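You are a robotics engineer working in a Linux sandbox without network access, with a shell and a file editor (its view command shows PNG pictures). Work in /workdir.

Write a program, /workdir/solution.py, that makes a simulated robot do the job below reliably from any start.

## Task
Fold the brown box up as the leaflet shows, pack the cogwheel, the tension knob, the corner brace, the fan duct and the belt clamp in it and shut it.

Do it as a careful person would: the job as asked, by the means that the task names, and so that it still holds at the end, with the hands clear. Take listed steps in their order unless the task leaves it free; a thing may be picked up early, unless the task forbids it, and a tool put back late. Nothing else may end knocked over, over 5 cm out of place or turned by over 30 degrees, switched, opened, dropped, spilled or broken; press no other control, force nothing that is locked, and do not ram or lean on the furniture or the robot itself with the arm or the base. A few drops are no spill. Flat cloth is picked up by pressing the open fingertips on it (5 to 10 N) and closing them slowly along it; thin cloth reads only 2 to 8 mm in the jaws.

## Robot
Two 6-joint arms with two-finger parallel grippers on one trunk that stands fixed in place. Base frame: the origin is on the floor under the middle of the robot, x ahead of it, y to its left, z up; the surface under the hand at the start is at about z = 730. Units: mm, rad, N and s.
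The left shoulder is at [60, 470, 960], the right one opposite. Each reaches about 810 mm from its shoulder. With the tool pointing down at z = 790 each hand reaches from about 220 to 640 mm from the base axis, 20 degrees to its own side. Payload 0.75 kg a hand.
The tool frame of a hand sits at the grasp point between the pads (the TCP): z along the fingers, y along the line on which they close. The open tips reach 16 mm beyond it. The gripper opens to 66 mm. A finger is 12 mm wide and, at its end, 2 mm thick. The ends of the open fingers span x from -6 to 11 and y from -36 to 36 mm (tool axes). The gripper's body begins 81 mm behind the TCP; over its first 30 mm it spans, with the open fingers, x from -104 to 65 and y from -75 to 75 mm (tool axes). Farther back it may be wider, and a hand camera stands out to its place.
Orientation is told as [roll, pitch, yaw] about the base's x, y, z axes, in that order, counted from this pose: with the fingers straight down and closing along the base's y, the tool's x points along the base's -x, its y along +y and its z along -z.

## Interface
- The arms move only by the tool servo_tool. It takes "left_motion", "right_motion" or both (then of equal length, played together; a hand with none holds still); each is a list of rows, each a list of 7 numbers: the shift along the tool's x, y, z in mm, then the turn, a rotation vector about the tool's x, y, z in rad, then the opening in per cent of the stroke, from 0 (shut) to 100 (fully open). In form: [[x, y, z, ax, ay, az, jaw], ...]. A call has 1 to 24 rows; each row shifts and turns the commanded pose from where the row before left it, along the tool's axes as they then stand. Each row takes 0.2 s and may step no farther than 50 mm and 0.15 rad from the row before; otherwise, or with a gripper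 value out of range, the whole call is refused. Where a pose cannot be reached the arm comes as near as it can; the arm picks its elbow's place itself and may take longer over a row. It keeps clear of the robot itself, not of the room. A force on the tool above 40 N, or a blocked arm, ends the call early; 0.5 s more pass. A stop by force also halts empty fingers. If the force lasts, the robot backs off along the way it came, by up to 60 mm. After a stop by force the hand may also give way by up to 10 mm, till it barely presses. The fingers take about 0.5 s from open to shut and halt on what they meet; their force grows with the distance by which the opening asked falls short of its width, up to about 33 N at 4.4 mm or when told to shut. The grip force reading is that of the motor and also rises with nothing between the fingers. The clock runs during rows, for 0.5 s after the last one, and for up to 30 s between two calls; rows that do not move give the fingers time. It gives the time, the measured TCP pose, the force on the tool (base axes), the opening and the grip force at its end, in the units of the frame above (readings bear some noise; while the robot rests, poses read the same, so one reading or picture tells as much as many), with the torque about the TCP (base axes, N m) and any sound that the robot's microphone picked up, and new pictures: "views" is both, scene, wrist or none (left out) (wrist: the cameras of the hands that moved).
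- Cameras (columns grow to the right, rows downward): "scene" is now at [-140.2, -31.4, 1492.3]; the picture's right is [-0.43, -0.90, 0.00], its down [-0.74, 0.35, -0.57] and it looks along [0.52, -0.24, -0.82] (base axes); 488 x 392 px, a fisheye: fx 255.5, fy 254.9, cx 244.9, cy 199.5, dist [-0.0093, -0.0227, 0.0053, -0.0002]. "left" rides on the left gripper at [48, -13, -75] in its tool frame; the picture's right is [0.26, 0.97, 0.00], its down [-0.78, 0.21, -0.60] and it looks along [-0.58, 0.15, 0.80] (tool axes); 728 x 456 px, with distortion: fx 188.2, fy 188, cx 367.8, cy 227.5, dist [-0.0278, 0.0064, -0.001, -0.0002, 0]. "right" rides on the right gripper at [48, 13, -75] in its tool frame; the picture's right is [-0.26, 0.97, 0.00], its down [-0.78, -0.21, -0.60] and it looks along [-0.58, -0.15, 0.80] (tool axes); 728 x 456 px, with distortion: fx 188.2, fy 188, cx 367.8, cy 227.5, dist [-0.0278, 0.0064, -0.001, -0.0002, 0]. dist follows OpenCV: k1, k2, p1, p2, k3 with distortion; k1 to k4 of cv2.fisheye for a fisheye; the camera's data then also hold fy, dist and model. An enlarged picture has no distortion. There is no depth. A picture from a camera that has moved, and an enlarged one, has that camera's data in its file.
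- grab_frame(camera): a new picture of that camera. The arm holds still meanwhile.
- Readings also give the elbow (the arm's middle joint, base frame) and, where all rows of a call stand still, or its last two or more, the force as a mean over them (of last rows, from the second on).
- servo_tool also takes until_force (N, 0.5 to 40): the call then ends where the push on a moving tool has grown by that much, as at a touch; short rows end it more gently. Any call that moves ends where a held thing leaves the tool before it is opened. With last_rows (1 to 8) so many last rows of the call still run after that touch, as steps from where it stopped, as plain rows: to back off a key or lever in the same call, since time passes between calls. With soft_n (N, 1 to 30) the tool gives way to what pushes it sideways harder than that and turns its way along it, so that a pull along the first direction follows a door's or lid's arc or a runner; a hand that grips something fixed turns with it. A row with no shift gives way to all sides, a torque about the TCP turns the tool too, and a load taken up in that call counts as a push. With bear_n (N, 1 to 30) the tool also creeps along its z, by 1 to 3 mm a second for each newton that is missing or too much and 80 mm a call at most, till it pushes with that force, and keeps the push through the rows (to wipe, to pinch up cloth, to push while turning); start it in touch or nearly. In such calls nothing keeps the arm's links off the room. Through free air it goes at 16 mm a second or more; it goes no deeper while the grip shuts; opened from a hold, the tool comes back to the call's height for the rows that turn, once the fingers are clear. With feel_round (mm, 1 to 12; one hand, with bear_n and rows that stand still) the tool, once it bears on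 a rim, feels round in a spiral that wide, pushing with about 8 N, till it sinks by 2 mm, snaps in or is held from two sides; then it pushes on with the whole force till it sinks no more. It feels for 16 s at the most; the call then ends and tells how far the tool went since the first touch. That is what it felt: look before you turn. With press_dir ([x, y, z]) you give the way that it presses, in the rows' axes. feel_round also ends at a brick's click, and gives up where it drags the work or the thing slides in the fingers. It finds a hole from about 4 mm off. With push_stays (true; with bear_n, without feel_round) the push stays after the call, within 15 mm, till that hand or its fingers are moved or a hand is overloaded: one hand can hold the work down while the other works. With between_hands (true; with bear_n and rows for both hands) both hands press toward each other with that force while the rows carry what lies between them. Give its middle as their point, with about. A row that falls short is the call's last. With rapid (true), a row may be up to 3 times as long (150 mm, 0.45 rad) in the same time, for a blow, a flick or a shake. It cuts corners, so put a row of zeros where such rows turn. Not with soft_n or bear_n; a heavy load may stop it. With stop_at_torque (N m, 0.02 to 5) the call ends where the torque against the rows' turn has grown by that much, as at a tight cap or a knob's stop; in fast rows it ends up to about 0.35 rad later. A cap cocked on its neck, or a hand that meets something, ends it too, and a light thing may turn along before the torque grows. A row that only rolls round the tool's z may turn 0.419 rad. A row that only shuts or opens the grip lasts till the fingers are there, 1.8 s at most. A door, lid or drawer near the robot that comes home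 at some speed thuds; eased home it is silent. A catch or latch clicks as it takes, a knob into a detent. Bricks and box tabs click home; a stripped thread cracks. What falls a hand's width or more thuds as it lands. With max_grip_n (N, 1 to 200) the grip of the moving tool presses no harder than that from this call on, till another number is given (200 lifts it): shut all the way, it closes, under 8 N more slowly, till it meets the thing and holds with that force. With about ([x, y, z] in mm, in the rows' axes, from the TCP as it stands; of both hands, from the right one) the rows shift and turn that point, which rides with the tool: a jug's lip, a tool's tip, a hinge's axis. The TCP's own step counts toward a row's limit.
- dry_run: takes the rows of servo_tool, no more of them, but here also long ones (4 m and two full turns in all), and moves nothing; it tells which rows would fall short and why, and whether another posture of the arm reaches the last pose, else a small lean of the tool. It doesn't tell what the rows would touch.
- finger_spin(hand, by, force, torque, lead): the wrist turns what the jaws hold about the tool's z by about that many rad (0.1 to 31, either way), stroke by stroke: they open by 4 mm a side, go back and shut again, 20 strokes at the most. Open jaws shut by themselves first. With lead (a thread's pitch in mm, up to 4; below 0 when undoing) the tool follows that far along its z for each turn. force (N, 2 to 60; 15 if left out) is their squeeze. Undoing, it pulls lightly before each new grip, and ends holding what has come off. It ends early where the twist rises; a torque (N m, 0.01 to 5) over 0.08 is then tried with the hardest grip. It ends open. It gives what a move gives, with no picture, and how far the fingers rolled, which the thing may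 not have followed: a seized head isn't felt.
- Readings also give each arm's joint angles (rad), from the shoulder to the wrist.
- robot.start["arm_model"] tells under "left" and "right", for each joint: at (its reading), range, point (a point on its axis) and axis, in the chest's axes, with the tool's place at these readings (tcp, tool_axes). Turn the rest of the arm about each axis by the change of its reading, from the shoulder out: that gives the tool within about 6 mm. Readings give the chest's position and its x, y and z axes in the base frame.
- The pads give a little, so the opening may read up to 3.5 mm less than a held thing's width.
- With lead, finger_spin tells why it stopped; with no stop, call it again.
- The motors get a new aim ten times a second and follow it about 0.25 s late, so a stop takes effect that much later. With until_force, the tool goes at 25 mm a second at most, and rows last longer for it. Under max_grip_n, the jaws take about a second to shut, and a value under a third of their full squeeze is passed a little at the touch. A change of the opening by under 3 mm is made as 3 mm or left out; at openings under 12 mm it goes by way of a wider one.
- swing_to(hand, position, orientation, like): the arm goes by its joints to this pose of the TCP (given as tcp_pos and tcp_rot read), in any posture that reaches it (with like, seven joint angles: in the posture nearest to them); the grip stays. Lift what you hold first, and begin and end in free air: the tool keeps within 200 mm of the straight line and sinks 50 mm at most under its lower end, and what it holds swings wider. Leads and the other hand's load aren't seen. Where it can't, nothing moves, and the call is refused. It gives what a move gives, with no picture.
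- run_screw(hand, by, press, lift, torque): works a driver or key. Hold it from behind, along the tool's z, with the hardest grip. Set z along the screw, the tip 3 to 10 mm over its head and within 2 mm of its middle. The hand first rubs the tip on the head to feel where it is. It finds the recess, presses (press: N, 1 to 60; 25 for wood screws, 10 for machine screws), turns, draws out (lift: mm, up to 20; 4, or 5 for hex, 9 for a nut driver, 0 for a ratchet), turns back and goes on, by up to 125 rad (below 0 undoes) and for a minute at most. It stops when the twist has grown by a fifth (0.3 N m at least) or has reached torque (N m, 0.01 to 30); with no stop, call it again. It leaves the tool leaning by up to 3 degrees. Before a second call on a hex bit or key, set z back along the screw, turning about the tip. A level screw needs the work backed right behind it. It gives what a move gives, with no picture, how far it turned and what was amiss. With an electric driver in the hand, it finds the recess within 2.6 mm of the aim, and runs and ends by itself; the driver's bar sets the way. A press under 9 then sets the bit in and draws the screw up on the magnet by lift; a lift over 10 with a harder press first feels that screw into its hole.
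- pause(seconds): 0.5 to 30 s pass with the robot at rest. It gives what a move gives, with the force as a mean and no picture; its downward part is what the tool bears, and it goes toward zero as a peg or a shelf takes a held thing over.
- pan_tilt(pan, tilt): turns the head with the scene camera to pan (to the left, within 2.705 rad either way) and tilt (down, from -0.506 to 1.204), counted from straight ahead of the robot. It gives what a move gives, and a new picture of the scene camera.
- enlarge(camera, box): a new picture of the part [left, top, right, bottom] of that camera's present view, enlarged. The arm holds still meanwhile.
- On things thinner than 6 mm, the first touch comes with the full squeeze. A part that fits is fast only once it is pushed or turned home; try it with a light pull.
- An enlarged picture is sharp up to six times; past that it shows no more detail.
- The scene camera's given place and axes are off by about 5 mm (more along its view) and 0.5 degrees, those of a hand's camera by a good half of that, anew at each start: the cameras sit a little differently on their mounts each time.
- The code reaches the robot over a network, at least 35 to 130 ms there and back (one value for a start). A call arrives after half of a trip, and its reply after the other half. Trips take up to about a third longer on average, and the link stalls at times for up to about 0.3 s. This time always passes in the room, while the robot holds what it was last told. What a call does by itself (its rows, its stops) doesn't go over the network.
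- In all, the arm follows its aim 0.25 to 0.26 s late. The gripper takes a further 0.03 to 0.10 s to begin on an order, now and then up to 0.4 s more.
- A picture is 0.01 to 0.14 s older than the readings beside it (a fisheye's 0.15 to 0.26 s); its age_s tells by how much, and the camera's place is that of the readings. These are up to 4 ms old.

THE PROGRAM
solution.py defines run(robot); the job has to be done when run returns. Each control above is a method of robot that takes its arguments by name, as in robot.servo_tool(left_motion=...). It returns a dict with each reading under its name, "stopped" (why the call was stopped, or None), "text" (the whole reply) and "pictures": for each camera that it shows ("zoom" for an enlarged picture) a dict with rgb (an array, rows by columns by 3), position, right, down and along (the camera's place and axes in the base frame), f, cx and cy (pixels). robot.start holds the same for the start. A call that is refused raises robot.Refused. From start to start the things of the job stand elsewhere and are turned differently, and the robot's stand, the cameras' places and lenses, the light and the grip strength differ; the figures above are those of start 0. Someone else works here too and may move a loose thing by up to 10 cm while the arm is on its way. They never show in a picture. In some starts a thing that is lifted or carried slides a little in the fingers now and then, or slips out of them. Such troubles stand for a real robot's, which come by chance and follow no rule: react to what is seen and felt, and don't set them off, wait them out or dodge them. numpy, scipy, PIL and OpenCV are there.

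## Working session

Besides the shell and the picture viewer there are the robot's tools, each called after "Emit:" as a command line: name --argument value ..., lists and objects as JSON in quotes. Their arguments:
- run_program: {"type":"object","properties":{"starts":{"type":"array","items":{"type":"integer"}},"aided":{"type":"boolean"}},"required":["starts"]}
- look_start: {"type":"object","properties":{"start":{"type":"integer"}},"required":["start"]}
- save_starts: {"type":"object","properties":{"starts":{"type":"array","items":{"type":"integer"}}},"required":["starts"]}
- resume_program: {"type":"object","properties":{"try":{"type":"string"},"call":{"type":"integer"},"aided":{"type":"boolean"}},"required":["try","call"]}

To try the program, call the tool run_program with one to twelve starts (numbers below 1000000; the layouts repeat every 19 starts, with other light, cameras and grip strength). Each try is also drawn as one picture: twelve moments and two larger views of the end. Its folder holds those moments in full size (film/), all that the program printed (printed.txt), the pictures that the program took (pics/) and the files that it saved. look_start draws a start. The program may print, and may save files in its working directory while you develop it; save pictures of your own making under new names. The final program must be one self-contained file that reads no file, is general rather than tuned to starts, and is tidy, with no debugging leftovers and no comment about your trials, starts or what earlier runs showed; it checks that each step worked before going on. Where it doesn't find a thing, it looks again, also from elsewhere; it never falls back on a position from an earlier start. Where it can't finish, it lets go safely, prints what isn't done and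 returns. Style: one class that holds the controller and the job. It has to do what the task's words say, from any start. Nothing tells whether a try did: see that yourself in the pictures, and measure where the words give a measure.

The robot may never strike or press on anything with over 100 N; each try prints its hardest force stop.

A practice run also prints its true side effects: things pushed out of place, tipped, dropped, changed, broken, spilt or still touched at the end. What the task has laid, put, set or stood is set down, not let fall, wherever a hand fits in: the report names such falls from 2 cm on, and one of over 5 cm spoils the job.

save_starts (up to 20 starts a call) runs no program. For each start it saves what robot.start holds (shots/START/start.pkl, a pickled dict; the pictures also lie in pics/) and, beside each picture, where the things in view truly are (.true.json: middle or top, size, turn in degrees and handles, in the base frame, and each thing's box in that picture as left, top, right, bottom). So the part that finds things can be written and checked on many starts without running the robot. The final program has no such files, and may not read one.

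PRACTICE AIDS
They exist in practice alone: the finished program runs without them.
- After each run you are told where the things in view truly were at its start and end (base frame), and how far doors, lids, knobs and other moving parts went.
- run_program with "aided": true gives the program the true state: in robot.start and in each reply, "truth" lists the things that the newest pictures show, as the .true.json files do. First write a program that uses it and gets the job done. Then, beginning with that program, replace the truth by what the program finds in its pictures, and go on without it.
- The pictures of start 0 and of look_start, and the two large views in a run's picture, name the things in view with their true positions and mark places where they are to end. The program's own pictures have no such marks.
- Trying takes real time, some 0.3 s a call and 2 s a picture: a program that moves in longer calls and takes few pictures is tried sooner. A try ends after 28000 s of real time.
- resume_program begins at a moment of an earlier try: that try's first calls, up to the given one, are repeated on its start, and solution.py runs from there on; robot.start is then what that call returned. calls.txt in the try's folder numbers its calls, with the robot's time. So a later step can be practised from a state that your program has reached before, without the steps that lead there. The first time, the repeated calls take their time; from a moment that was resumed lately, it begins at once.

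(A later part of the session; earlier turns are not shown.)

```bash
cd /workdir; cat src/job.py src/lid.py src/dev2.py; cat mk.sh; cat src/x25.py src/x34.py src/x33.py
```

```text
    # ---- the job

    def away_from(self, pose):
        """How far the ends of the box are from where they would be at that pose."""
        return np.linalg.norm(apply(self.box - pose, [(0, 130, 0), (0, -215, 0)]), axis=1).max()

    def bring_to(self, spot, name):
        """Slides the box to the spot unless it stands there, and looks at the named panel."""
        goal = on_table(*spot)
        for _ in range(10):
            view = self.glance(name)
            if self.away_from(goal) < 22:
                if self.examine(view, name):
                    return
            elif not self.clear_way(goal):
                self.attempt(self.shift, goal)
        raise Unfinished("the box could not be slid to where the arms reach it")

    def raise_flap(self, name, spot, peak, enough):
        """Folds a flap upright: levers it till the fingers can take it, then bends it over so that it stays."""
        bends = 0
        for _ in range(18):
            if spot:
                self.bring_to(spot, name)
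            else:
                self.look(name)
            if self.angle(name) > (enough - 4 * max(bends - 1, 0)) * DEG:
                return
            if not spot and 11 * DEG < self.angle(name) < 60 * DEG and apply(self.box, (0, -55, 0))[0] < 280:
                self.attempt(self.draw, name)                        # levering shoves the blank toward the table's edge
            elif self.angle(name) < 27 * DEG:
                self.attempt(self.lever, name, 75 * DEG)
            else:
                self.attempt(self.stand_up, name, min(peak + 5 * bends, 145 if "side" in name else 160) * DEG)
                bends += 1
        raise Unfinished(f"the {name} panel is not folded")

    def fold_ear(self, name):
        for turns in range(6):
            self.bring_to(EAR_SPOT, name)
            if self.angle(name) > (80 - 3 * max(turns - 1, 0)) * DEG:
                return
            self.attempt(self.turn_ear, name, min(154 + 3 * turns, 160) * DEG)
        raise Unfinished(f"the {name} panel is not folded")

    def fold_front(self):
        """Raises the front wall, rolls the inner wall over the ears and presses its tabs home."""
        presses = 0
        for _ in range(24):
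            spot = FRONT_SPOT if self.angle("front") > 33 * DEG else INNER_SPOT
            self.bring_to(spot, "inner")
            front, fold = self.angle("front") / DEG, self.angle("inner") / DEG
            if front > 78 and fold > 140:
                if self.clicks >= 2 and presses or presses >= 3:
                    return
                self.attempt(self.press, 77, 49, 28)
                presses += 1
            elif front > 33 and spot == INNER_SPOT:
                continue
            elif front > 33 and fold < 48:
                self.attempt(self.bend_top)
            elif front > 33:
                self.clicks = presses = 0
                self.attempt(self.roll_front)
            elif self.on_inner(front * DEG, fold * DEG, 176)[1] > 4.5:
                self.attempt(self.lift_front)
                self.angles["front"] = 50 * DEG
            else:
                self.attempt(self.lever, "inner", 44 * DEG)
        raise Unfinished("the front wall is not folded")

    def fold_back(self):
        for _ in range(5):
            self.bring_to(BACK_SPOT, "back")
            if self.angle("back") > 26 * DEG:
                return
            self.attempt(self.raise_back)
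        raise Unfinished("the back wall is not raised")

    def shut(self):
        for _ in range(8):
            self.look("lid")
            if self.angle("back") + self.angle("lid") < 120 * DEG and self.away_from(on_table(*PACKING_SPOT)) > 22:
                self.bring_to(PACKING_SPOT, "lid")
            fold = (self.angle("back") + self.angle("lid")) / DEG
            if fold > 175:
                return
            if fold > 168:
                self.attempt(self.press, 50, 49, 8)
            else:
                self.attempt(self.close_lid)
        raise Unfinished("the lid is not shut")

    def steps(self):
        return [("finding the box", self.prepare),
                ("clearing the box's way", lambda: self.clear_way(on_table(*NEAR_EDGE_SPOT))),
                ("the far side", lambda: self.raise_flap("side+", None, 145, 78)),
                ("the near side", lambda: self.raise_flap("side-", NEAR_EDGE_SPOT, 145, 78)),
                ("the front ears", lambda: [self.fold_ear("front ear" + s) for s in "+-"]),
                ("the back ears", lambda: [self.fold_ear("back ear" + s) for s in "+-"]),
                ("the front wall", self.fold_front),
                ("the far wing", lambda: self.raise_flap("wing+", WING_SPOT, 152, 87)),
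                ("the near wing", lambda: self.raise_flap("wing-", NEAR_EDGE_SPOT, 155, 87)),
                ("the tuck flap", lambda: self.raise_flap("flap", NEAR_EDGE_SPOT, 124, 62)),
                ("the back wall", self.fold_back),
                ("packing", self.pack),
                ("shutting the lid", self.shut),
                ("taking the hands away", self.park)]

    def run(self):
        """Takes the steps in their order; one that is cut short begins again with a look."""
        steps = self.steps()
        for k, (_, step) in enumerate(steps):
            try:
                if not any(self.attempt(step) for _ in range(3)):
                    raise Unfinished("the arms were stopped again and again")
            except Unfinished as reason:
                print(f"Not done, as {reason}: {', '.join(name for name, _ in steps[k:])}.")
                self.attempt(self.park)
                return
        print("The box is folded, packed and shut.")

    def raise_back(self):
        """Swings the back wall and the lid up as one, by the far wing, while the left fingers hold the floor down."""
        hand, start, lid, slant = "right", self.angle("back"), self.angle("lid"), 55 * DEG

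        def at(s):
            return (self.panel("lid", back=start + s * (95 * DEG - start), lid=lid - s * (15 * DEG + lid))
                    @ tool_pose(vec(82, -180, 16), vec(0, np.cos(slant), -np.sin(slant)), X, (-1, 0)))

        self.park(["right"])
        self.pin("left", self.in_box(5, CARD, 30 * DEG, (-1, 0), x=-48), 8, 22)
        self.travel(hand, at(0) @ frame(p=-55 * Z), 30)
        self.move(hand, [(at(0), 30), (at(0), 0)], 80, rest=3)
        self.move(hand, [(at(s), 0) for s in np.linspace(0, 1, 9)[1:]], 60)
        self.now = self.robot.pause(seconds=10)
        self.move(hand, [(at(0.8), 0), (at(0.6), 0), (at(0.6), 30), (at(0.6), 30), (at(0.6) @ frame(p=-55 * Z), 30)], 80)
        self.unpin("left")

    def clasp(self, front, rear):
        """The pose and the gap that put the two fingertips at these (y, z) over the box's middle line."""
        closing = vec(0, *(front - rear))
        return self.box @ tool_pose(vec(0, *(front + rear) / 2), np.cross(closing, X), closing), np.linalg.norm(closing)

    def lower_lid(self):
        """Pushes the back wall up from low down and strokes the lid over till its flap hangs above the front wall."""
        def behind(tip, gap=50):
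            return self.in_box(*tip, -40 * DEG), gap

        def stroke(angle, lean=40, gap=14, roll=0):
            tip = on_lid(90 * DEG, angle * DEG, -183)
            T, gap = self.clasp(tip, tip - gap * vec(np.cos(lean * DEG), np.sin(lean * DEG)))
            return T @ frame(turn(Z * roll * DEG)), gap, self.box[:3, :3] @ vec(0, np.cos(angle * DEG), -np.sin(angle * DEG)) * 3

        edge = on_lid(self.angle("back"), self.angle("lid"), -279)
        if edge[0] < -127 and edge[1] < 165:                         # so low an edge would catch under the hand's camera
            path = [edge + (-25, -48), edge + (13, -40), (max(edge[0] + 25, -160), 128), (-85, 122), (-88, 62), (-138, 28)]
        else:
            path = [(min(edge[0], -127) - 55, 10), (-150, 10), (-134, 31)]
        self.travel("right", *behind((path[0][0] - 10, 190)))
        self.move("right", [behind((path[0][0] - 10, path[0][1]))], 100)
        self.move("right", [behind(tip) for tip in path + [(-119, 47), (-100, 56), (-86, 60)]], 45, rest=2)
        self.move("right", [behind((-86, 60), 14), stroke(12, roll=90), stroke(28, roll=90), stroke(32),
                            stroke(43, 37, 65), stroke(56, 35, 65)], 35, rest=1)

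    def tuck_flap(self):
        """Bends the flap in with the left fingertips and takes it down inside the front wall.

        One right fingertip keeps the lid down meanwhile and the other backs the back wall."""
        forward, back = self.box[:3, 1], 87 * DEG

        def hold(slope, *push):
            return self.clasp(on_lid(back, np.pi - back - slope * DEG, -184), vec(-84.5, 33)) + push

        def bend(slope, flap, push=np.zeros(3), clear=0):
            angles = {"back": back, "lid": np.pi - back - slope * DEG, "flap": flap * DEG}
            _, y, z = apply(panel_frames(angles)["flap"], (0, -301, -clear))
            return self.in_box(y + 6, z - 5, 40 * DEG, (-1, 0)), 50, push

        self.move("right", [hold(28, -3 * Z), hold(22, -4 * Z)], 25, rest=2)
        _, y, z = apply(np.linalg.inv(self.box) @ self.pose("right"), (0, self.now["right_width"] / 2, TIP))
        slope = np.arctan2(z - 48.5, y + 84.5) / DEG
        self.move("left", [bend(slope, 65, clear=25)], 80)
        self.move("left", [bend(slope, 65)], 40)
        self.follow("left", [bend(slope, 88, -4 * forward)])
        self.move("right", [hold(22, 5 * forward - 5 * Z)])
        ahead = frame(p=self.follow("left", [bend(slope, 103, -7 * forward)]))
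        down = [bend(s, 104, -7 * forward - f * Z) for s, f in ((16, 2), (10, 5))]
        with suppress(Stopped):                                      # the left fingertips end on the front wall's top
            self.play({"left": self.track("left", [(ahead @ T, gap, push) for T, gap, push in down], 18),
                       "right": self.track("right", [hold(16, 5 * forward - 7 * Z), hold(9, 4 * forward - 9 * Z)], 12)})
        self.move("right", [hold(7, -9 * Z)], rest=2)
        self.unpin("left")
        self.move("right", [hold(5, -8 * Z)], 20, rest=2)

    def close_lid(self):
        self.park(["right"])
        self.pin("left", self.in_box(77, 50, 40 * DEG, (-1, 0)), 50, 20)
        self.lower_lid()
        self.unpin("left")
        self.tuck_flap()
        self.pin("left", self.in_box(55, 50, 40 * DEG, (-1, 0)), 50, 3)
        self.now = self.robot.pause(seconds=20)
        self.unpin("right")
        self.unpin("left")

import pickle, os, time, sys, traceback
np.set_printoptions(precision=1, suppress=True, linewidth=220)
TN={'left side':'side+','right side':'side-','left front ear':'front ear+','right front ear':'front ear-','left back ear':'back ear+','right back ear':'back ear-','front wall':'front','wall top':'top','inner wall':'inner','back wall':'back','lid':'lid','left lid wing':'wing+','right lid wing':'wing-','lid flap':'flap'}
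TRUST=False; TRACE=False; CHUNK=6; ZMAX=300; FULL=0; OFF=np.zeros(2)
sys.stdout=open('log.txt','w',buffering=1)
class Spy:
    def __init__(s,robot,n0=0): s.r=robot; s.start=robot.start; s.Refused=robot.Refused; s.n=n0; s.truth={}; s.note(robot.start)
    def note(s,r):
        s.fresh={t['name']:t for t in (r.get('truth') or [])}; s.truth.update(s.fresh)
    def __getattr__(s,name):
        def f(**k):
            try: r=getattr(s.r,name)(**k)
            except s.Refused as e: s.n+=1; print('   !! refused',s.n,name,e); raise
            s.n+=1; s.note(r)
            if r.get('stopped'): print('   !!',s.n,name,r['stopped'][:110])
            elif name=='servo_tool':
                extra=[l[:150] for l in r['text'].split('\n') if not l.startswith(('stops so far','clock','left_','right_','chest','head','left joints','right joints'))]
                if extra: print('   ::',s.n,extra)
            return r
        return f
def tbox(tr):
    b=tr['brown box']; return on_table(*(b['centre'][:2]+OFF),np.radians((b['yaw']+360)%360-180))
def tangles(tr):
    A={TN[k[10:]]:v['now']*DEG for k,v in tr.items() if k[10:] in TN}
    if 'lid' in A and 'brown box' in tr and tr['brown box lid']['centre'][2]>740:
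        c=apply(np.linalg.inv(tbox(tr)),np.array(tr['brown box lid']['centre'])+(*OFF,0)); l=A['lid']
        A['back']=np.arctan2(c[2]-1.5,-c[1]-81.5)-np.arctan2(76*np.sin(l),45.5+76*np.cos(l))
    return A
def bstr(B): return f"({B[0,3]:.0f},{B[1,3]:.0f},{rotvec(B[:3,:3])[2]/DEG:.1f})"
class Dev(BoxPacker):
    busy=False; QUIET=(); LIMIT=999
    def __init__(s,robot): super().__init__(Spy(robot))
    def save(s,tag):
        d={k:v for k,v in s.__dict__.items() if k not in('robot','LIMIT','QUIET','busy')}; d['_n']=s.robot.n; d['_truth']=s.robot.truth
        d['now']={k:v for k,v in s.now.items() if k!='pictures'}; d['plain']={c:{**p,'rgb':np.zeros(p['rgb'].shape[:2]+(0,))} for c,p in s.plain.items()}
        pickle.dump(d,open(f'st_{tag}.pkl','wb'))
    @classmethod
    def load(c,robot,run,tag):
        d=pickle.load(open(f'/workdir/runs/{run}/st_{tag}.pkl','rb')); s=c.__new__(c); s.robot=Spy(robot,d.pop('_n')); s.robot.truth={**d.pop('_truth'),**s.robot.truth}; s.stowed={}; s.__dict__.update(d)
        if os.path.exists(f'/workdir/runs/{run}/st_k1.pkl'): d=pickle.load(open(f'/workdir/runs/{run}/st_k1.pkl','rb')); s.off=d['box'][:2,3]-d['_truth']['brown box']['centre'][:2]
        OFF[:]=getattr(s,'off',0); s.unsure=set(HANDS); return s
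    def keep(s,tag,v,**more):
        more['off']=OFF.copy()
        pic=dict(v[0]); f=f'p{s.robot.n:04d}_{tag}'; cv2.imwrite(f+'.png',pic.pop('rgb')[:,:,::-1])
        pickle.dump(dict(view=(pic,v[1]),truth=dict(s.robot.truth),fresh=list(s.robot.fresh),box=s.box,angles=dict(s.angles),**more),open(f+'.pkl','wb'))
    def locate(s,v,name,reach,most):
        if reach<100: s.keep('S_'+name,v)
        r=super().locate(v,name,reach,most); d=np.linalg.norm((r[1]-s.box)[:2,3])
        if r[0]<0.8 or d>35: print(f'   ?? locate {s.robot.n} q {r[0]:.2f} moved {d:.0f} {bstr(r[1])}')
        return r
    def view(s,cam,pts):
        v=super().view(cam,pts); s.lastview=None
        if cam!='scene' and sys._getframe(1).f_code.co_name in('examine','look_inside'): s.keep('W_'+sys._getframe(1).f_locals.get('name','inside'),v)
        return v
    def examine(s,v,name):
        ok=super().examine(v,name); tr=s.robot.truth; ks={'inner':('front','top','inner'),'lid':('back','lid'),'back':('back','lid'),'base':()}.get(name,(name,))
        t=f"{s.robot.n} t{s.now['clock']:.0f} {name} {bstr(s.box)} {[round(s.angles[k]/DEG) for k in ks]}"
        if 'brown box' in tr:
            E=np.linalg.inv(tbox(tr))@s.box; T=[round(tangles(tr).get(k,0)/DEG) for k in ks]
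            if any(abs(a-s.angles[k]/DEG)>3.5 for a,k in zip(T,ks)): t+=f'true{T}'
            if np.linalg.norm(E[:2,3])>3 or abs(rotvec(E[:3,:3])[2])>1.2*DEG: t+=f' err{bstr(E)}'
        if min(s.agreements)<0.6: t+=f' q {[round(100*float(a)) for a in s.agreements]}'
        print(t.replace(', ',',')); return ok
    def find_part(s,name,view,grid,colours):
        r=super().find_part(name,view,grid,colours); t=s.robot.truth.get(name)
        if len(grid)<400:
            s.keep('P_'+name,view); print(f"      {name}: ", 'none' if not r else bstr(r[0])+(' block' if r[1] is not PARTS[name][2] else ''), (t['centre'][:2]+OFF,t['yaw'],t['tilt']) if t else '')
        elif name=='cogwheel': s.keep('V',view)
        return r
    def attempt(s,step,*a):
        s.save(str(s.robot.n)); nm=step.__name__+' '+' '.join(x if isinstance(x,str) else x.__name__ for x in a if isinstance(x,str) or callable(x))
        if step.__name__=='carry': nm+=f' tilt {np.arccos(-a[2][2,2])/DEG:.0f} w {a[3]:.0f} from {bstr(s.parts[a[0]][0])} to {a[4][:3,3]}'
        def told(*a):
            try: step(*a)
            except Stopped as e: f=[f for f in traceback.extract_tb(e.__traceback__) if f.name not in ('told','with_floor_held','with_front_held','<lambda>','stand_up')][0]; print('   STOP',f.name,f.line[:60],'' if 'stopped' in str(e) else e); raise
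        s.LIMIT-=1
        if s.LIMIT<0: raise Unfinished('limit')
        print('   >',s.robot.n,nm); s.busy=step.__name__ not in s.QUIET; r=super().attempt(told,*a); s.busy=False; return r
    def play(s,tracks,grip=200,**o):
        if not TRACE or not s.busy: return super().play(tracks,grip,**o)
        n=max(map(len,tracks.values())); low=all(s.pose_at(h,t[-1][0])[2,3]<TABLE+ZMAX for h,t in tracks.items()) and sys._getframe(1).f_code.co_name!='travel' and sys._getframe(2).f_code.co_name not in('pin','back_off','park')
        k=max(1,round(n/CHUNK)) if low else 1
        for i in range(k):
            try: super().play({h:t[i*n//k:(i+1)*n//k] for h,t in tracks.items()},grip,**o,**({'views':'scene'} if low else {}))
            finally:
                for h in tracks if low else ():
                    B=tbox(s.robot.truth); T=np.linalg.inv(B)@s.pose(h); w=s.now[h+'_width']/2; A=tangles(s.robot.truth); r=lambda v:','.join(f'{x:.0f}' for x in v)
                    a,b=apply(T,[0,w,TIP]),apply(T,[0,-w,TIP]); tips=f'{r(a[1:])}' if abs(a[0]-b[0])>abs(a[1]-b[1]) and not FULL else f'{r(a[1-FULL:])}|{r(b[1-FULL:])}'
                    print(f"     {s.robot.n}{h[0]} {tips} w{2*w:.0f} F{r((B[:3,:3].T@np.array(s.now[h+'_wrist_force']))[1-FULL:])} {bstr(B) if bstr(B)!=getattr(s,'lastB','') else ''}",r(A.get(k,0)/DEG for k in TRACE)); s.lastB=bstr(B)
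    def go(s,first=0,last=99):
        try: s.go2(first,last); return True
        except Exception as e: print('FAILED',repr(e),[f'{f.name}:{f.line[:50]}' for f in traceback.extract_tb(e.__traceback__)][-3:])
    def step(s,f):
        def told():
            try: f()
            except (Stopped,s.robot.Refused) as e: print('   STEP STOPPED',repr(e)[:80],[f.name for f in traceback.extract_tb(e.__traceback__)]); raise
        if not any(BoxPacker.attempt(s,told) for _ in range(3)): raise Unfinished('stopped')
    def go2(s,first,last):
        for k,(n,f) in enumerate(s.steps()):
            if first<=k<=last:
                s.save(f'k{k}'); print(f'== {k} {n} (call {s.robot.n})'); s.step(f)
                if k==0 and 'brown box' in s.robot.truth: s.off=OFF[:]=(s.box-tbox(s.robot.truth))[:2,3]; print('off',OFF,bstr(s.box))
        s.robot.grab_frame(camera='scene'); print('END',f'cpu {time.process_time():.0f}',{k:round(v/DEG) for k,v in tangles(s.robot.truth).items()})
#!/bin/bash
# usage: mk.sh SECONDS file... -> solution.py with a hard wall-clock watchdog
T=$1; shift
{ echo "import faulthandler; faulthandler.dump_traceback_later($T, exit=True)"; for f in "$@"; do cat src/$f; echo; done; } > solution.py
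python3 -m py_compile solution.py && date
def run(robot):
    Dev(robot).go()
def run(robot):
    global TRACE,CHUNK,ZMAX,FULL
    d=Dev.load(robot,*(('088_start44','501') if robot.start['clock']>1100 else ('084_start30','358'))); d.unsure=set()
    TRACE=('front','top','inner'); CHUNK=999; ZMAX=100; d.attempt(d.roll_front)
    TRACE=False; d.look('inner')
def run(robot):
    global TRACE,CHUNK,ZMAX,FULL
    if robot.start['clock']>100:
        d=Dev.load(robot,'088_start44','501')
        TRACE=('front','top','inner','side+'); CHUNK=12; ZMAX=100; d.QUIET=('shift','press','carry'); d.LIMIT=2; d.go(6,6)
        TRACE=False; d.park(); robot.grab_frame(camera='scene'); return
    d=Dev(robot); d.go(0,2); spy=d.robot; on={}
    def servo(**k):
        C=on.get('c'); low=C is not None and d.pose('right')[2,3]<TABLE+30 and sys._getframe(2).f_code.co_name!='back_off'
        r=Spy.__getattr__(spy,'servo_tool')(**k,**({'views':'scene'} if low else {}))
        if low:
            d.now=r; w=r['right_width']/2; T=np.linalg.inv(tbox(spy.truth)@C)@d.pose('right'); a,b=sorted((apply(T,[0,k*w,TIP]) for k in (1,-1)),key=lambda p:p[0])
            on['t']+=f" | {a[0]:.0f},{a[2]:.1f};{b[0]:.0f},{b[2]:.1f} w{2*w:.0f}/{d.gap['right']:.0f} F{r['right_wrist_force'][2]:.0f} g{r['right_grip_force']:.0f} a{tangles(spy.truth).get(on['n'],0)/DEG:.0f}"
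        return r
    spy.servo_tool=servo
    try:
        for name,spot in (('wing+',WING_SPOT),('flap',NEAR_EDGE_SPOT),('wing-',NEAR_EDGE_SPOT)):
            for extra in (0,0,1,1,None):
                d.bring_to(spot,name)
                if extra is None or tangles(spy.truth).get(name,0)>4*DEG: break
                on.update(c=np.linalg.inv(d.box)@d.crease(name),t='',n=name); d.attempt(d.lever,name,75*DEG,extra); print('     X',name,extra,on['t']); on.clear()
    except Exception as e: print('FAILED',repr(e),traceback.format_exc()[-300:])
```

```bash
cd /workdir; cat src/match.py src/see.py src/look.py
```

```text
def blank_mesh():
    """For each panel its faces: (name, all corners, normals, darkness, layers, where each face's corners begin)."""
    outlines = {name: np.float32(panel[3]) for name, panel in PANELS.items()}
    faces = []
    for name, ring in outlines.items():
        faces += [(name, [(x, y, z) for x, y in ring], normal, 0, 0) for z, normal in ((CARD, Z), (0, -Z))]
        for a, b in zip(ring, np.roll(ring, -1, axis=0)):
            normal = np.cross(unit(vec(*(b - a), 0)), Z) * np.sign(cv2.contourArea(ring, oriented=True))
            if all(depth_in(other, (a + b) / 2 + 0.7 * normal[:2]) < 0 for other in outlines.values()):
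                faces.append((name, [(*a, 0), (*b, 0), (*b, CARD), (*a, CARD)], normal, 0.3, 0))
    for a, b, width in DARK_LINES:
        a, b = vec(*a, CARD), vec(*b, CARD)
        half = np.cross(unit(b - a), Z) * (width - 1) / 2
        faces += [(name, [a - half, b - half, b + half, a + half], Z, 0.07 if width > 4 else 0.3, 2)
                  for name, ring in outlines.items() if width > 3 and depth_in(ring, (a + b) / 2) > -1]
    mesh = []
    for name in PANELS:
        _, corners, normals, darkness, layers = zip(*(face for face in faces if face[0] == name))
        mesh.append((name, np.concatenate(corners), np.array(normals), np.array(darkness), layers,
                     np.cumsum([0, *map(len, corners)])))
    return mesh


MESH = blank_mesh()


def paint_box(sight, box, angles):
    """The contrasts that the box would show in a top view: soft shadows first, then its faces from the lowest up."""
    eye, low, step, seen, _ = sight
    frames, faces, image = panel_frames(angles), [], np.full(seen.shape, 250, np.uint8)

    def fill(spots, darkness):
        cv2.fillPoly(image, [np.int32((spots - low)[:, ::-1] * 16 / step + 0.5)], 250 - 150 * darkness, cv2.LINE_AA, 4)

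    for name, flat, normals, darkness, layer, cuts in MESH:
        T = box @ frames[name]
        corners, normals = apply(T, flat), normals @ T[:3, :3].T
        corners[:, 2] = np.maximum(corners[:, 2], TABLE + flat[:, 2])
        height = np.add.reduceat(corners[:, 2] - TABLE, cuts[:-1]) / np.diff(cuts)
        spots = eye[:2] + (corners[:, :2] - eye[:2]) * (eye[2] - TABLE) / np.maximum(eye[2] - corners[:, 2:], 30)
        slope = np.minimum(1 - normals[:, 2], 1.3)
        darkness = darkness + 0.1 * slope + 0.3 * slope ** 2
        faces += [(height[i] + layer[i], spots[cuts[i]:cuts[i + 1]], darkness[i])
                  for i in np.flatnonzero((normals * (eye - corners[cuts[:-1]])).sum(1) > 0)]
        if height[1] > 0.5:
            fill(corners[cuts[1]:cuts[2], :2], min(height[1] / 6, 0.5))
    width = int(13 / step) | 1
    image = cv2.blur(cv2.blur(image, (width, width)), (width, width))
    for _, spots, darkness in sorted(faces, key=lambda face: face[0]):
        fill(spots, darkness)
    return contrasts(np.float32(image) / 150)


def contrasts(shades):
    fine = cv2.GaussianBlur(shades, (7, 7), 1.4)
    fine -= cv2.blur(cv2.blur(fine, (11, 11)), (11, 11))
    return fine / (np.abs(fine) + 0.08)


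def top_view(view, points, margin, step):
    """A view laid out on the table's plane round some points: (eye, corner, step, where card or wood shows, contrasts)."""
    eye = view[1][:3, 3]
    spots = np.r_[points[:, :2], eye[:2] + (points[:, :2] - eye[:2]) * np.minimum((eye[2] - TABLE) / np.maximum(eye[2] - points[:, 2:], 1), 1.35)]
    low, high = spots.min(0) - margin, spots.max(0) + margin
    grid = table_grid(low, high, step, 0)
    foreign = cv2.morphologyEx(np.uint8(colour_map(view, grid, 0.03) != 5), cv2.MORPH_OPEN, np.ones((5, 5)))
    seen = np.float32(1 - cv2.dilate(foreign, np.ones((13, 13))))
    return eye, low, step, seen, contrasts(sample(brown_shades(view[0])[0], project(*view, grid))) * seen


def likeness(sights, box, angles):
    """How well the box, standing and folded thus, explains the top views."""
    total = 0.0
    for sight in sights:
        painted = paint_box(sight, box, angles)
        total += np.vdot(painted, sight[4] - 0.5 * painted * sight[3]) * sight[2] ** 2
    return total


def agreement(sight, box, angles, least=0.05):
    """How far a top view bears out the box's contrasts, of which the share `least` has to be in sight."""
    painted = paint_box(sight, box, angles)
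    return np.vdot(painted, sight[4]) / (max(np.vdot(painted, painted * sight[3]), least * np.vdot(painted, painted)) + 1)

    # ---- the cameras

    def camera_in_tool(self, hand, picture):
        return np.linalg.inv(chain(hand, self.joints(hand))[0]) @ camera_pose(picture)

    def hand_camera(self, hand, in_tool):
        """Where a camera that is said to sit at `in_tool` truly is."""
        e = self.errors[hand]
        return self.pose(hand) @ frame(turn(e[9:12]) @ in_tool[:3, :3], in_tool[:3, 3] + e[6:9])

    def view(self, camera, points):
        """An enlarged picture that holds the points, and where its camera truly is."""
        plain = self.plain[camera]
        size = vec(*plain["rgb"].shape[1::-1])
        pose = self.scene_error @ camera_pose(plain) if camera == "scene" else self.hand_camera(camera, self.in_tool[camera])
        pixels = np.clip(project(plain, pose, points), 0, size)
        middle, half = (pixels.max(0) + pixels.min(0)) / 2, np.maximum(np.ptp(pixels, axis=0) / 2 + 2, 30)
        if camera == "scene":
            half = half.max()
        box = np.r_[np.maximum(middle - half, 0), np.minimum(middle + half, size)]
        picture = self.robot.enlarge(camera=camera, box=[int(v) for v in box])["pictures"]["zoom"]
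        if camera == "scene":
            return picture, self.scene_error @ camera_pose(picture)
        pose, rgb = self.hand_camera(camera, self.camera_in_tool(camera, picture)), np.array(picture["rgb"])
        for k in (1, -1):
            finger = project(picture, pose, apply(self.pose(camera), OPEN_FINGER * (1, k, 1)))
            cv2.fillConvexPoly(rgb, cv2.convexHull(np.int32(finger)), 0)
        return {**picture, "rgb": rgb}, pose

    def search(self, profiles, offsets, J, spread, start, rounds=14, wide=True):
        """The parameters at which most line pieces meet a peak of their profiles (cross-entropy search)."""
        rows, step = np.arange(len(profiles)), offsets[1] - offsets[0]
        sharp = np.maximum(profiles, 0)
        blurred = gaussian_filter1d(sharp, 3, axis=1) * 1.5
        mean, cov = np.zeros(len(spread)), np.diag(spread ** 2) * (1 if wide else 0.1)
        for k in range(rounds):
            table = blurred if wide and k < 6 else sharp
            tried = self.rng.multivariate_normal(mean, cov, 5000 if wide and k < 3 else 800)
            at = np.clip((tried @ J.T - offsets[0]) / step, 0, len(offsets) - 1.001)
            low = at.astype(int)
            score = (table[rows, low] + (at - low) * (table[rows, low + 1] - table[rows, low])).sum(1)
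            best = tried[np.argsort(0.25 * (((tried + start) / spread) ** 2).sum(1) - score)[:60]]
            mean, cov = best.mean(0), np.cov(best.T) + 0.1 * cov
        at = np.clip(np.round((J @ mean - offsets[0]) / step).astype(int), 0, len(offsets) - 1)
        return mean, profiles[rows, at]

    def place_camera(self, picture, pose, spread):
        """Fits a camera's pose to the dark lines of the flat blank; gives it with its information matrix."""
        shades, brown = brown_shades(picture)
        ends = []
        for a, b, width in DARK_LINES:
            cuts = np.linspace(vec(*a, CARD), vec(*b, CARD), max(1, round(np.hypot(*np.subtract(a, b)) / 22)) + 1)
            ends += [(p, q, width) for p, q in zip(cuts, cuts[1:])]
        A, B = (apply(self.box, [e[i] for e in ends]) for i in (0, 1))
        widths, middle, along = np.array([e[2] for e in ends]), (A + B) / 2, unit(B - A)
        moved = np.zeros(6)
        for reach in (34, 20, 18):
            sight = middle - pose[:3, 3]
            normal = unit(np.cross(along, sight))
            offsets = np.arange(-reach, reach + 0.1, 0.5)
            points = (A[:, None, None] + (B - A)[:, None, None] * np.linspace(0.05, 0.95, 12)[:, None]
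                      + normal[:, None, None] * offsets[:, None, None])
            pixels = project(picture, pose, points)
            light, seen = sample(shades, pixels).mean(2), sample(brown, pixels).min(2)
            sigma = 2 * np.maximum(widths * np.abs((normal * np.cross(along, Z)).sum(1)) / 2.2,
                                   0.8 * np.linalg.norm(sight, axis=1) / picture["f"])
            profiles = np.array([np.tanh(gaussian_filter1d(g, s, order=2, mode="nearest") * s * s / 0.03)
                                 * (gaussian_filter1d(v, 1.2 * s, mode="nearest") > 0.97)
                                 for g, v, s in zip(light, seen, sigma)])
            J = -np.c_[normal, np.cross(sight, normal)]
            step, scores = self.search(profiles, offsets, J, spread, moved, wide=reach > 30)
            moved += step
            pose = frame(turn(step[3:]) @ pose[:3, :3], pose[:3, 3] + step[:3])
        good = scores > 0.2
        if good.sum() < 20 or good.sum() < 0.8 * (scores != 0).sum():
            return None
        return pose, J[good].T @ J[good] / 0.6 ** 2

    def find_blank(self):
        """Finds the flat blank by matching its dark lines in a top view of the table."""
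        low, high, step = vec(100, -680), vec(700, 260), 2.0
        picture, pose = self.view("scene", [vec(x, y, TABLE) for x in (210, 620) for y in (-600, 150)])
        pixels = project(picture, pose, table_grid(low, high, step, CARD))
        light, seen = (sample(image, pixels) for image in brown_shades(picture))
        seen = cv2.erode(seen, np.ones((9, 9))) > 0.9
        dark = (np.tanh((cv2.GaussianBlur(light, (0, 0), 3) - cv2.GaussianBlur(light, (0, 0), 1)) / 0.02) * seen)
        dark, best = np.float32(dark), []
        for yaw in np.radians(np.arange(-180, 180, 1.5)):
            lines, R = np.zeros((321, 321), np.float32), turn(Z * yaw)[:2, :2]
            for a, b, _ in DARK_LINES:
                cv2.line(lines, *(tuple(int(v) for v in (R @ p / step + 160)[::-1] * 16) for p in (a, b)), 1, 1, shift=4)
            lines = cv2.GaussianBlur(lines, (0, 0), 1) - cv2.GaussianBlur(lines, (0, 0), 3)
            match = cv2.filter2D(dark, -1, lines, borderType=cv2.BORDER_CONSTANT)
            best.append((match.max(), yaw, np.unravel_index(match.argmax(), match.shape)))
        _, yaw, cell = max(best)
        self.box = frame(turn(Z * yaw), (*(low + step * np.array(cell)), TABLE))
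        fit = self.place_camera(picture, pose, vec(3, 3, 3, 0.005, 0.005, 0.02))
        return fit and (np.linalg.inv(self.box) @ fit[0], fit[1], camera_pose(picture))

    def calibrate(self, scene_fit):
        """Works out the errors of both arms and all cameras from views of the blank; tells whether enough showed it."""
        views = []
        for hand in HANDS:
            for offset, lean, heading, roll in (
                    ((0, 10, 190), 0.25, 0.0, 0.0), ((-30, 50, 120), 0.55, -0.7, -0.5), ((20, -20, 130), 0.2, 0.8, -1.3),
                    ((30, 40, 110), 0.5, 0.7, -0.8), ((10, 0, 150), 0.0, 0.0, -0.2), ((-20, 30, 110), 0.1, 0.0, 1.0),
                    ((0, 60, 150), 0.4, -0.3, 1.9)):
                T = self.viewpoint(hand, offset, lean, heading, roll)
                if T is None:
                    continue
                self.travel(hand, T, STROKE, views="wrist")
                picture = self.now["pictures"][hand]
                in_tool = self.camera_in_tool(hand, picture)
                fit = self.place_camera(picture, self.hand_camera(hand, in_tool), vec(7, 7, 5, 0.04, 0.04, 0.04))
                if fit:
                    views.append((hand, self.joints(hand), in_tool, np.linalg.inv(self.box) @ fit[0], fit[1]))
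                    self.adjust(views, scene_fit)
            self.move(hand, [(frame(p=(0, 0, 60)) @ self.pose_at(hand, self.aim[hand]), None)])
            self.travel(hand, self.park_pose(hand))
        return min(sum(v[0] == h for v in views) for h in HANDS) >= 4

    def viewpoint(self, hand, offset, lean, heading, roll):
        """A pose over the blank, leaning away from the arm's shoulder, drawn in till the arm reaches it."""
        s = SIDE[hand]
        tip = self.box[:3, 3] + offset
        tip[0] = np.clip(tip[0], 310, 420)
        for _ in range(12):
            out = unit((tip - shoulder(hand)) * (1, 1, 0))
            R = turn(np.cross(turn(Z * s * heading) @ out, Z) * lean) @ turn(Z * s * roll) @ DOWN
            q = self.joints_for(hand, frame(R, tip))
            if q is not None and q[2] > 0.7 and q[4] > 0.3:
                return frame(R, tip)
            tip = tip - out * 15 * (q is None or q[2] <= 0.7)
            lean += 0.04 if q is None or q[2] <= 0.7 else -0.08
        return None

    def adjust(self, views, scene_fit):
        """Least squares over all views for the arms' errors, the scene camera's error and the blank's place."""
        one_arm = [0.02, 0.01, 0.01, 0.04, 0.04, 0.04] + [3] * 3 + [0.006] * 3 + [3] * 3 + [0.005] * 3
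        spread = np.array(one_arm * 2 + [5] * 3 + [0.009] * 3 + [50, 50, 0.3])
        box, scene = self.box, scene_fit[2]

        def unpack(x):
            self.errors = {"right": x[:18], "left": x[18:36]}
            self.scene_error = frame(p=x[36:39]) @ about(scene[:3, 3], x[39:42])
            self.box = frame(turn(Z * x[44]) @ box[:3, :3], box[:3, 3] + (x[42], x[43], 0))

        def weight(information):
            noise = np.linalg.inv(information + np.diag(vec(9, 9, 9, 0.05, 0.05, 0.05) ** -2))
            return np.linalg.cholesky(np.linalg.inv(noise + np.diag(vec(0.3, 0.3, 0.3, 1e-3, 1e-3, 1e-3) ** 2))).T

        def misfit(x):
            unpack(x)
            pairs = [(self.scene_error @ scene, scene_fit[0])]
            for hand, q, in_tool, seen, _ in views:
                e = self.errors[hand]
                pairs.append((self.pose_at(hand, q) @ frame(turn(e[9:12]) @ in_tool[:3, :3], in_tool[:3, 3] + e[6:9]), seen))
            out = []
            for (held, seen), w in zip(pairs, weights):
                seen = self.box @ seen
                r = w @ np.r_[seen[:3, 3] - held[:3, 3], cv2.Rodrigues(seen[:3, :3] @ held[:3, :3].T)[0].ravel()]
                out.append(r / (1 + r @ r / 30) ** 0.25)
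            return np.concatenate(out + [x / spread])

        weights = [weight(scene_fit[1])] + [weight(v[4]) for v in views]
        x = np.zeros(len(spread))
        x[:36] = np.r_[self.errors["right"], self.errors["left"]]
        for _ in range(4):
            r = misfit(x)
            J = np.array([(misfit(x + d * 1e-3) - r) / 1e-3 for d in np.diag(spread)]).T
            x = x - np.linalg.lstsq(J, r, rcond=None)[0] * spread
        self.misfit = misfit(x)

    def prepare(self):
        """Finds the blank and calibrates the arms on it, anew if it was pushed meanwhile."""
        for hand in HANDS:
            self.swing(hand, self.joints_for(hand, self.park_pose(hand)))
        for pan in (-0.2, -0.3, -0.1, -0.5, 0.1):
            self.now = self.robot.pan_tilt(pan=pan, tilt=0.95)
            self.plain["scene"], self.scene_error = self.now["pictures"]["scene"], np.eye(4)
            self.errors = {h: np.zeros(18) for h in HANDS}
            scene_fit = self.find_blank()
            if scene_fit and self.calibrate(scene_fit):
                before = self.box
                self.glance("base")
                if self.away_from(before) < 7:
                    return
        raise Unfinished("the flat box was not found")

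    def overlook(self, target, outward, slants, height):
        """Takes a hand's camera over a point, to look at it from outside at one of the slants; tells which hand."""
        options = []
        for hand, slant, roll in product(HANDS, slants, (0, 25, -25, 50, -50)):
            R = turn(np.cross(Z, outward) * (slant + 5) * DEG) @ turn(Z * roll * DEG) @ np.array([outward, np.cross(-Z, outward), -Z]).T
            T = frame(R, target + (outward * np.tan(slant * DEG) + Z) * height - R @ self.in_tool[hand][:3, 3])
            options.append((self.strain_of(hand, [T], wrist=0.2) - 0.03 * slant + 0.01 * abs(roll) + (hand == "left"), hand, T))
        cost, hand, T = min(options, key=lambda option: option[0])
        if cost == np.inf:
            raise Stopped("no camera can be taken there")
        self.park([other for other in HANDS if other != hand])
        self.travel(hand, T, STROKE)
        return hand

    def views_of(self, points):
        """Views of the points: from the head and, for as long as more are asked for, from a hand at several places."""
        self.park()
        yield self.view("scene", points)
        for x in (260, 420):
            yield self.view(self.overlook(vec(x, np.mean(points, axis=0)[1], TABLE), -X, (0, 10, -10), 330), points)

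    def glance(self, name):
        """Finds the box, wherever it has been pushed; gives the view that showed it."""
        for margin in (15, 115):
            for view in self.views_of(self.extent(name, margin)):
                fit = self.locate(view, name, 50, 7.5)
                if fit[0] < 0.75:
                    fit = max(fit, self.locate(view, name, 130, 50), key=lambda fit: fit[0])
                if fit[0] > 0.55:
                    _, self.box, self.angles = fit
                    return view
        raise Unfinished("the box is not to be seen")

    def examine(self, view, name):
        """Looks at the named panel from near by, and works out from all views how far it is folded."""
        views, mirror = [view], (-1 if name[-1] == "-" else 1, 1, 1)
        for point, outward in LOOKOUTS[name.rstrip("+-")]:
            point, outward = vec(*point, 0) * mirror, vec(*outward, 0) * mirror
            hand = self.overlook(apply(self.box, point), self.box[:3, :3] @ outward, (20, 15, 10, 5, 0, -5), 220)
            corners = [point + outward * a + np.cross(Z, outward) * b + Z * c for a, b, c in product((-150, 35), (-150, 150), (0, 45))]
            views.append(self.view(hand, apply(self.box, corners)))
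        self.park(["left"])
        return self.refine(views, name)

    def look(self, name):
        """Finds where the box is and how far the named panel is folded."""
        for _ in range(3):
            if self.examine(self.glance(name), name):
                return
        raise Unfinished("the views of the box do not agree")
```

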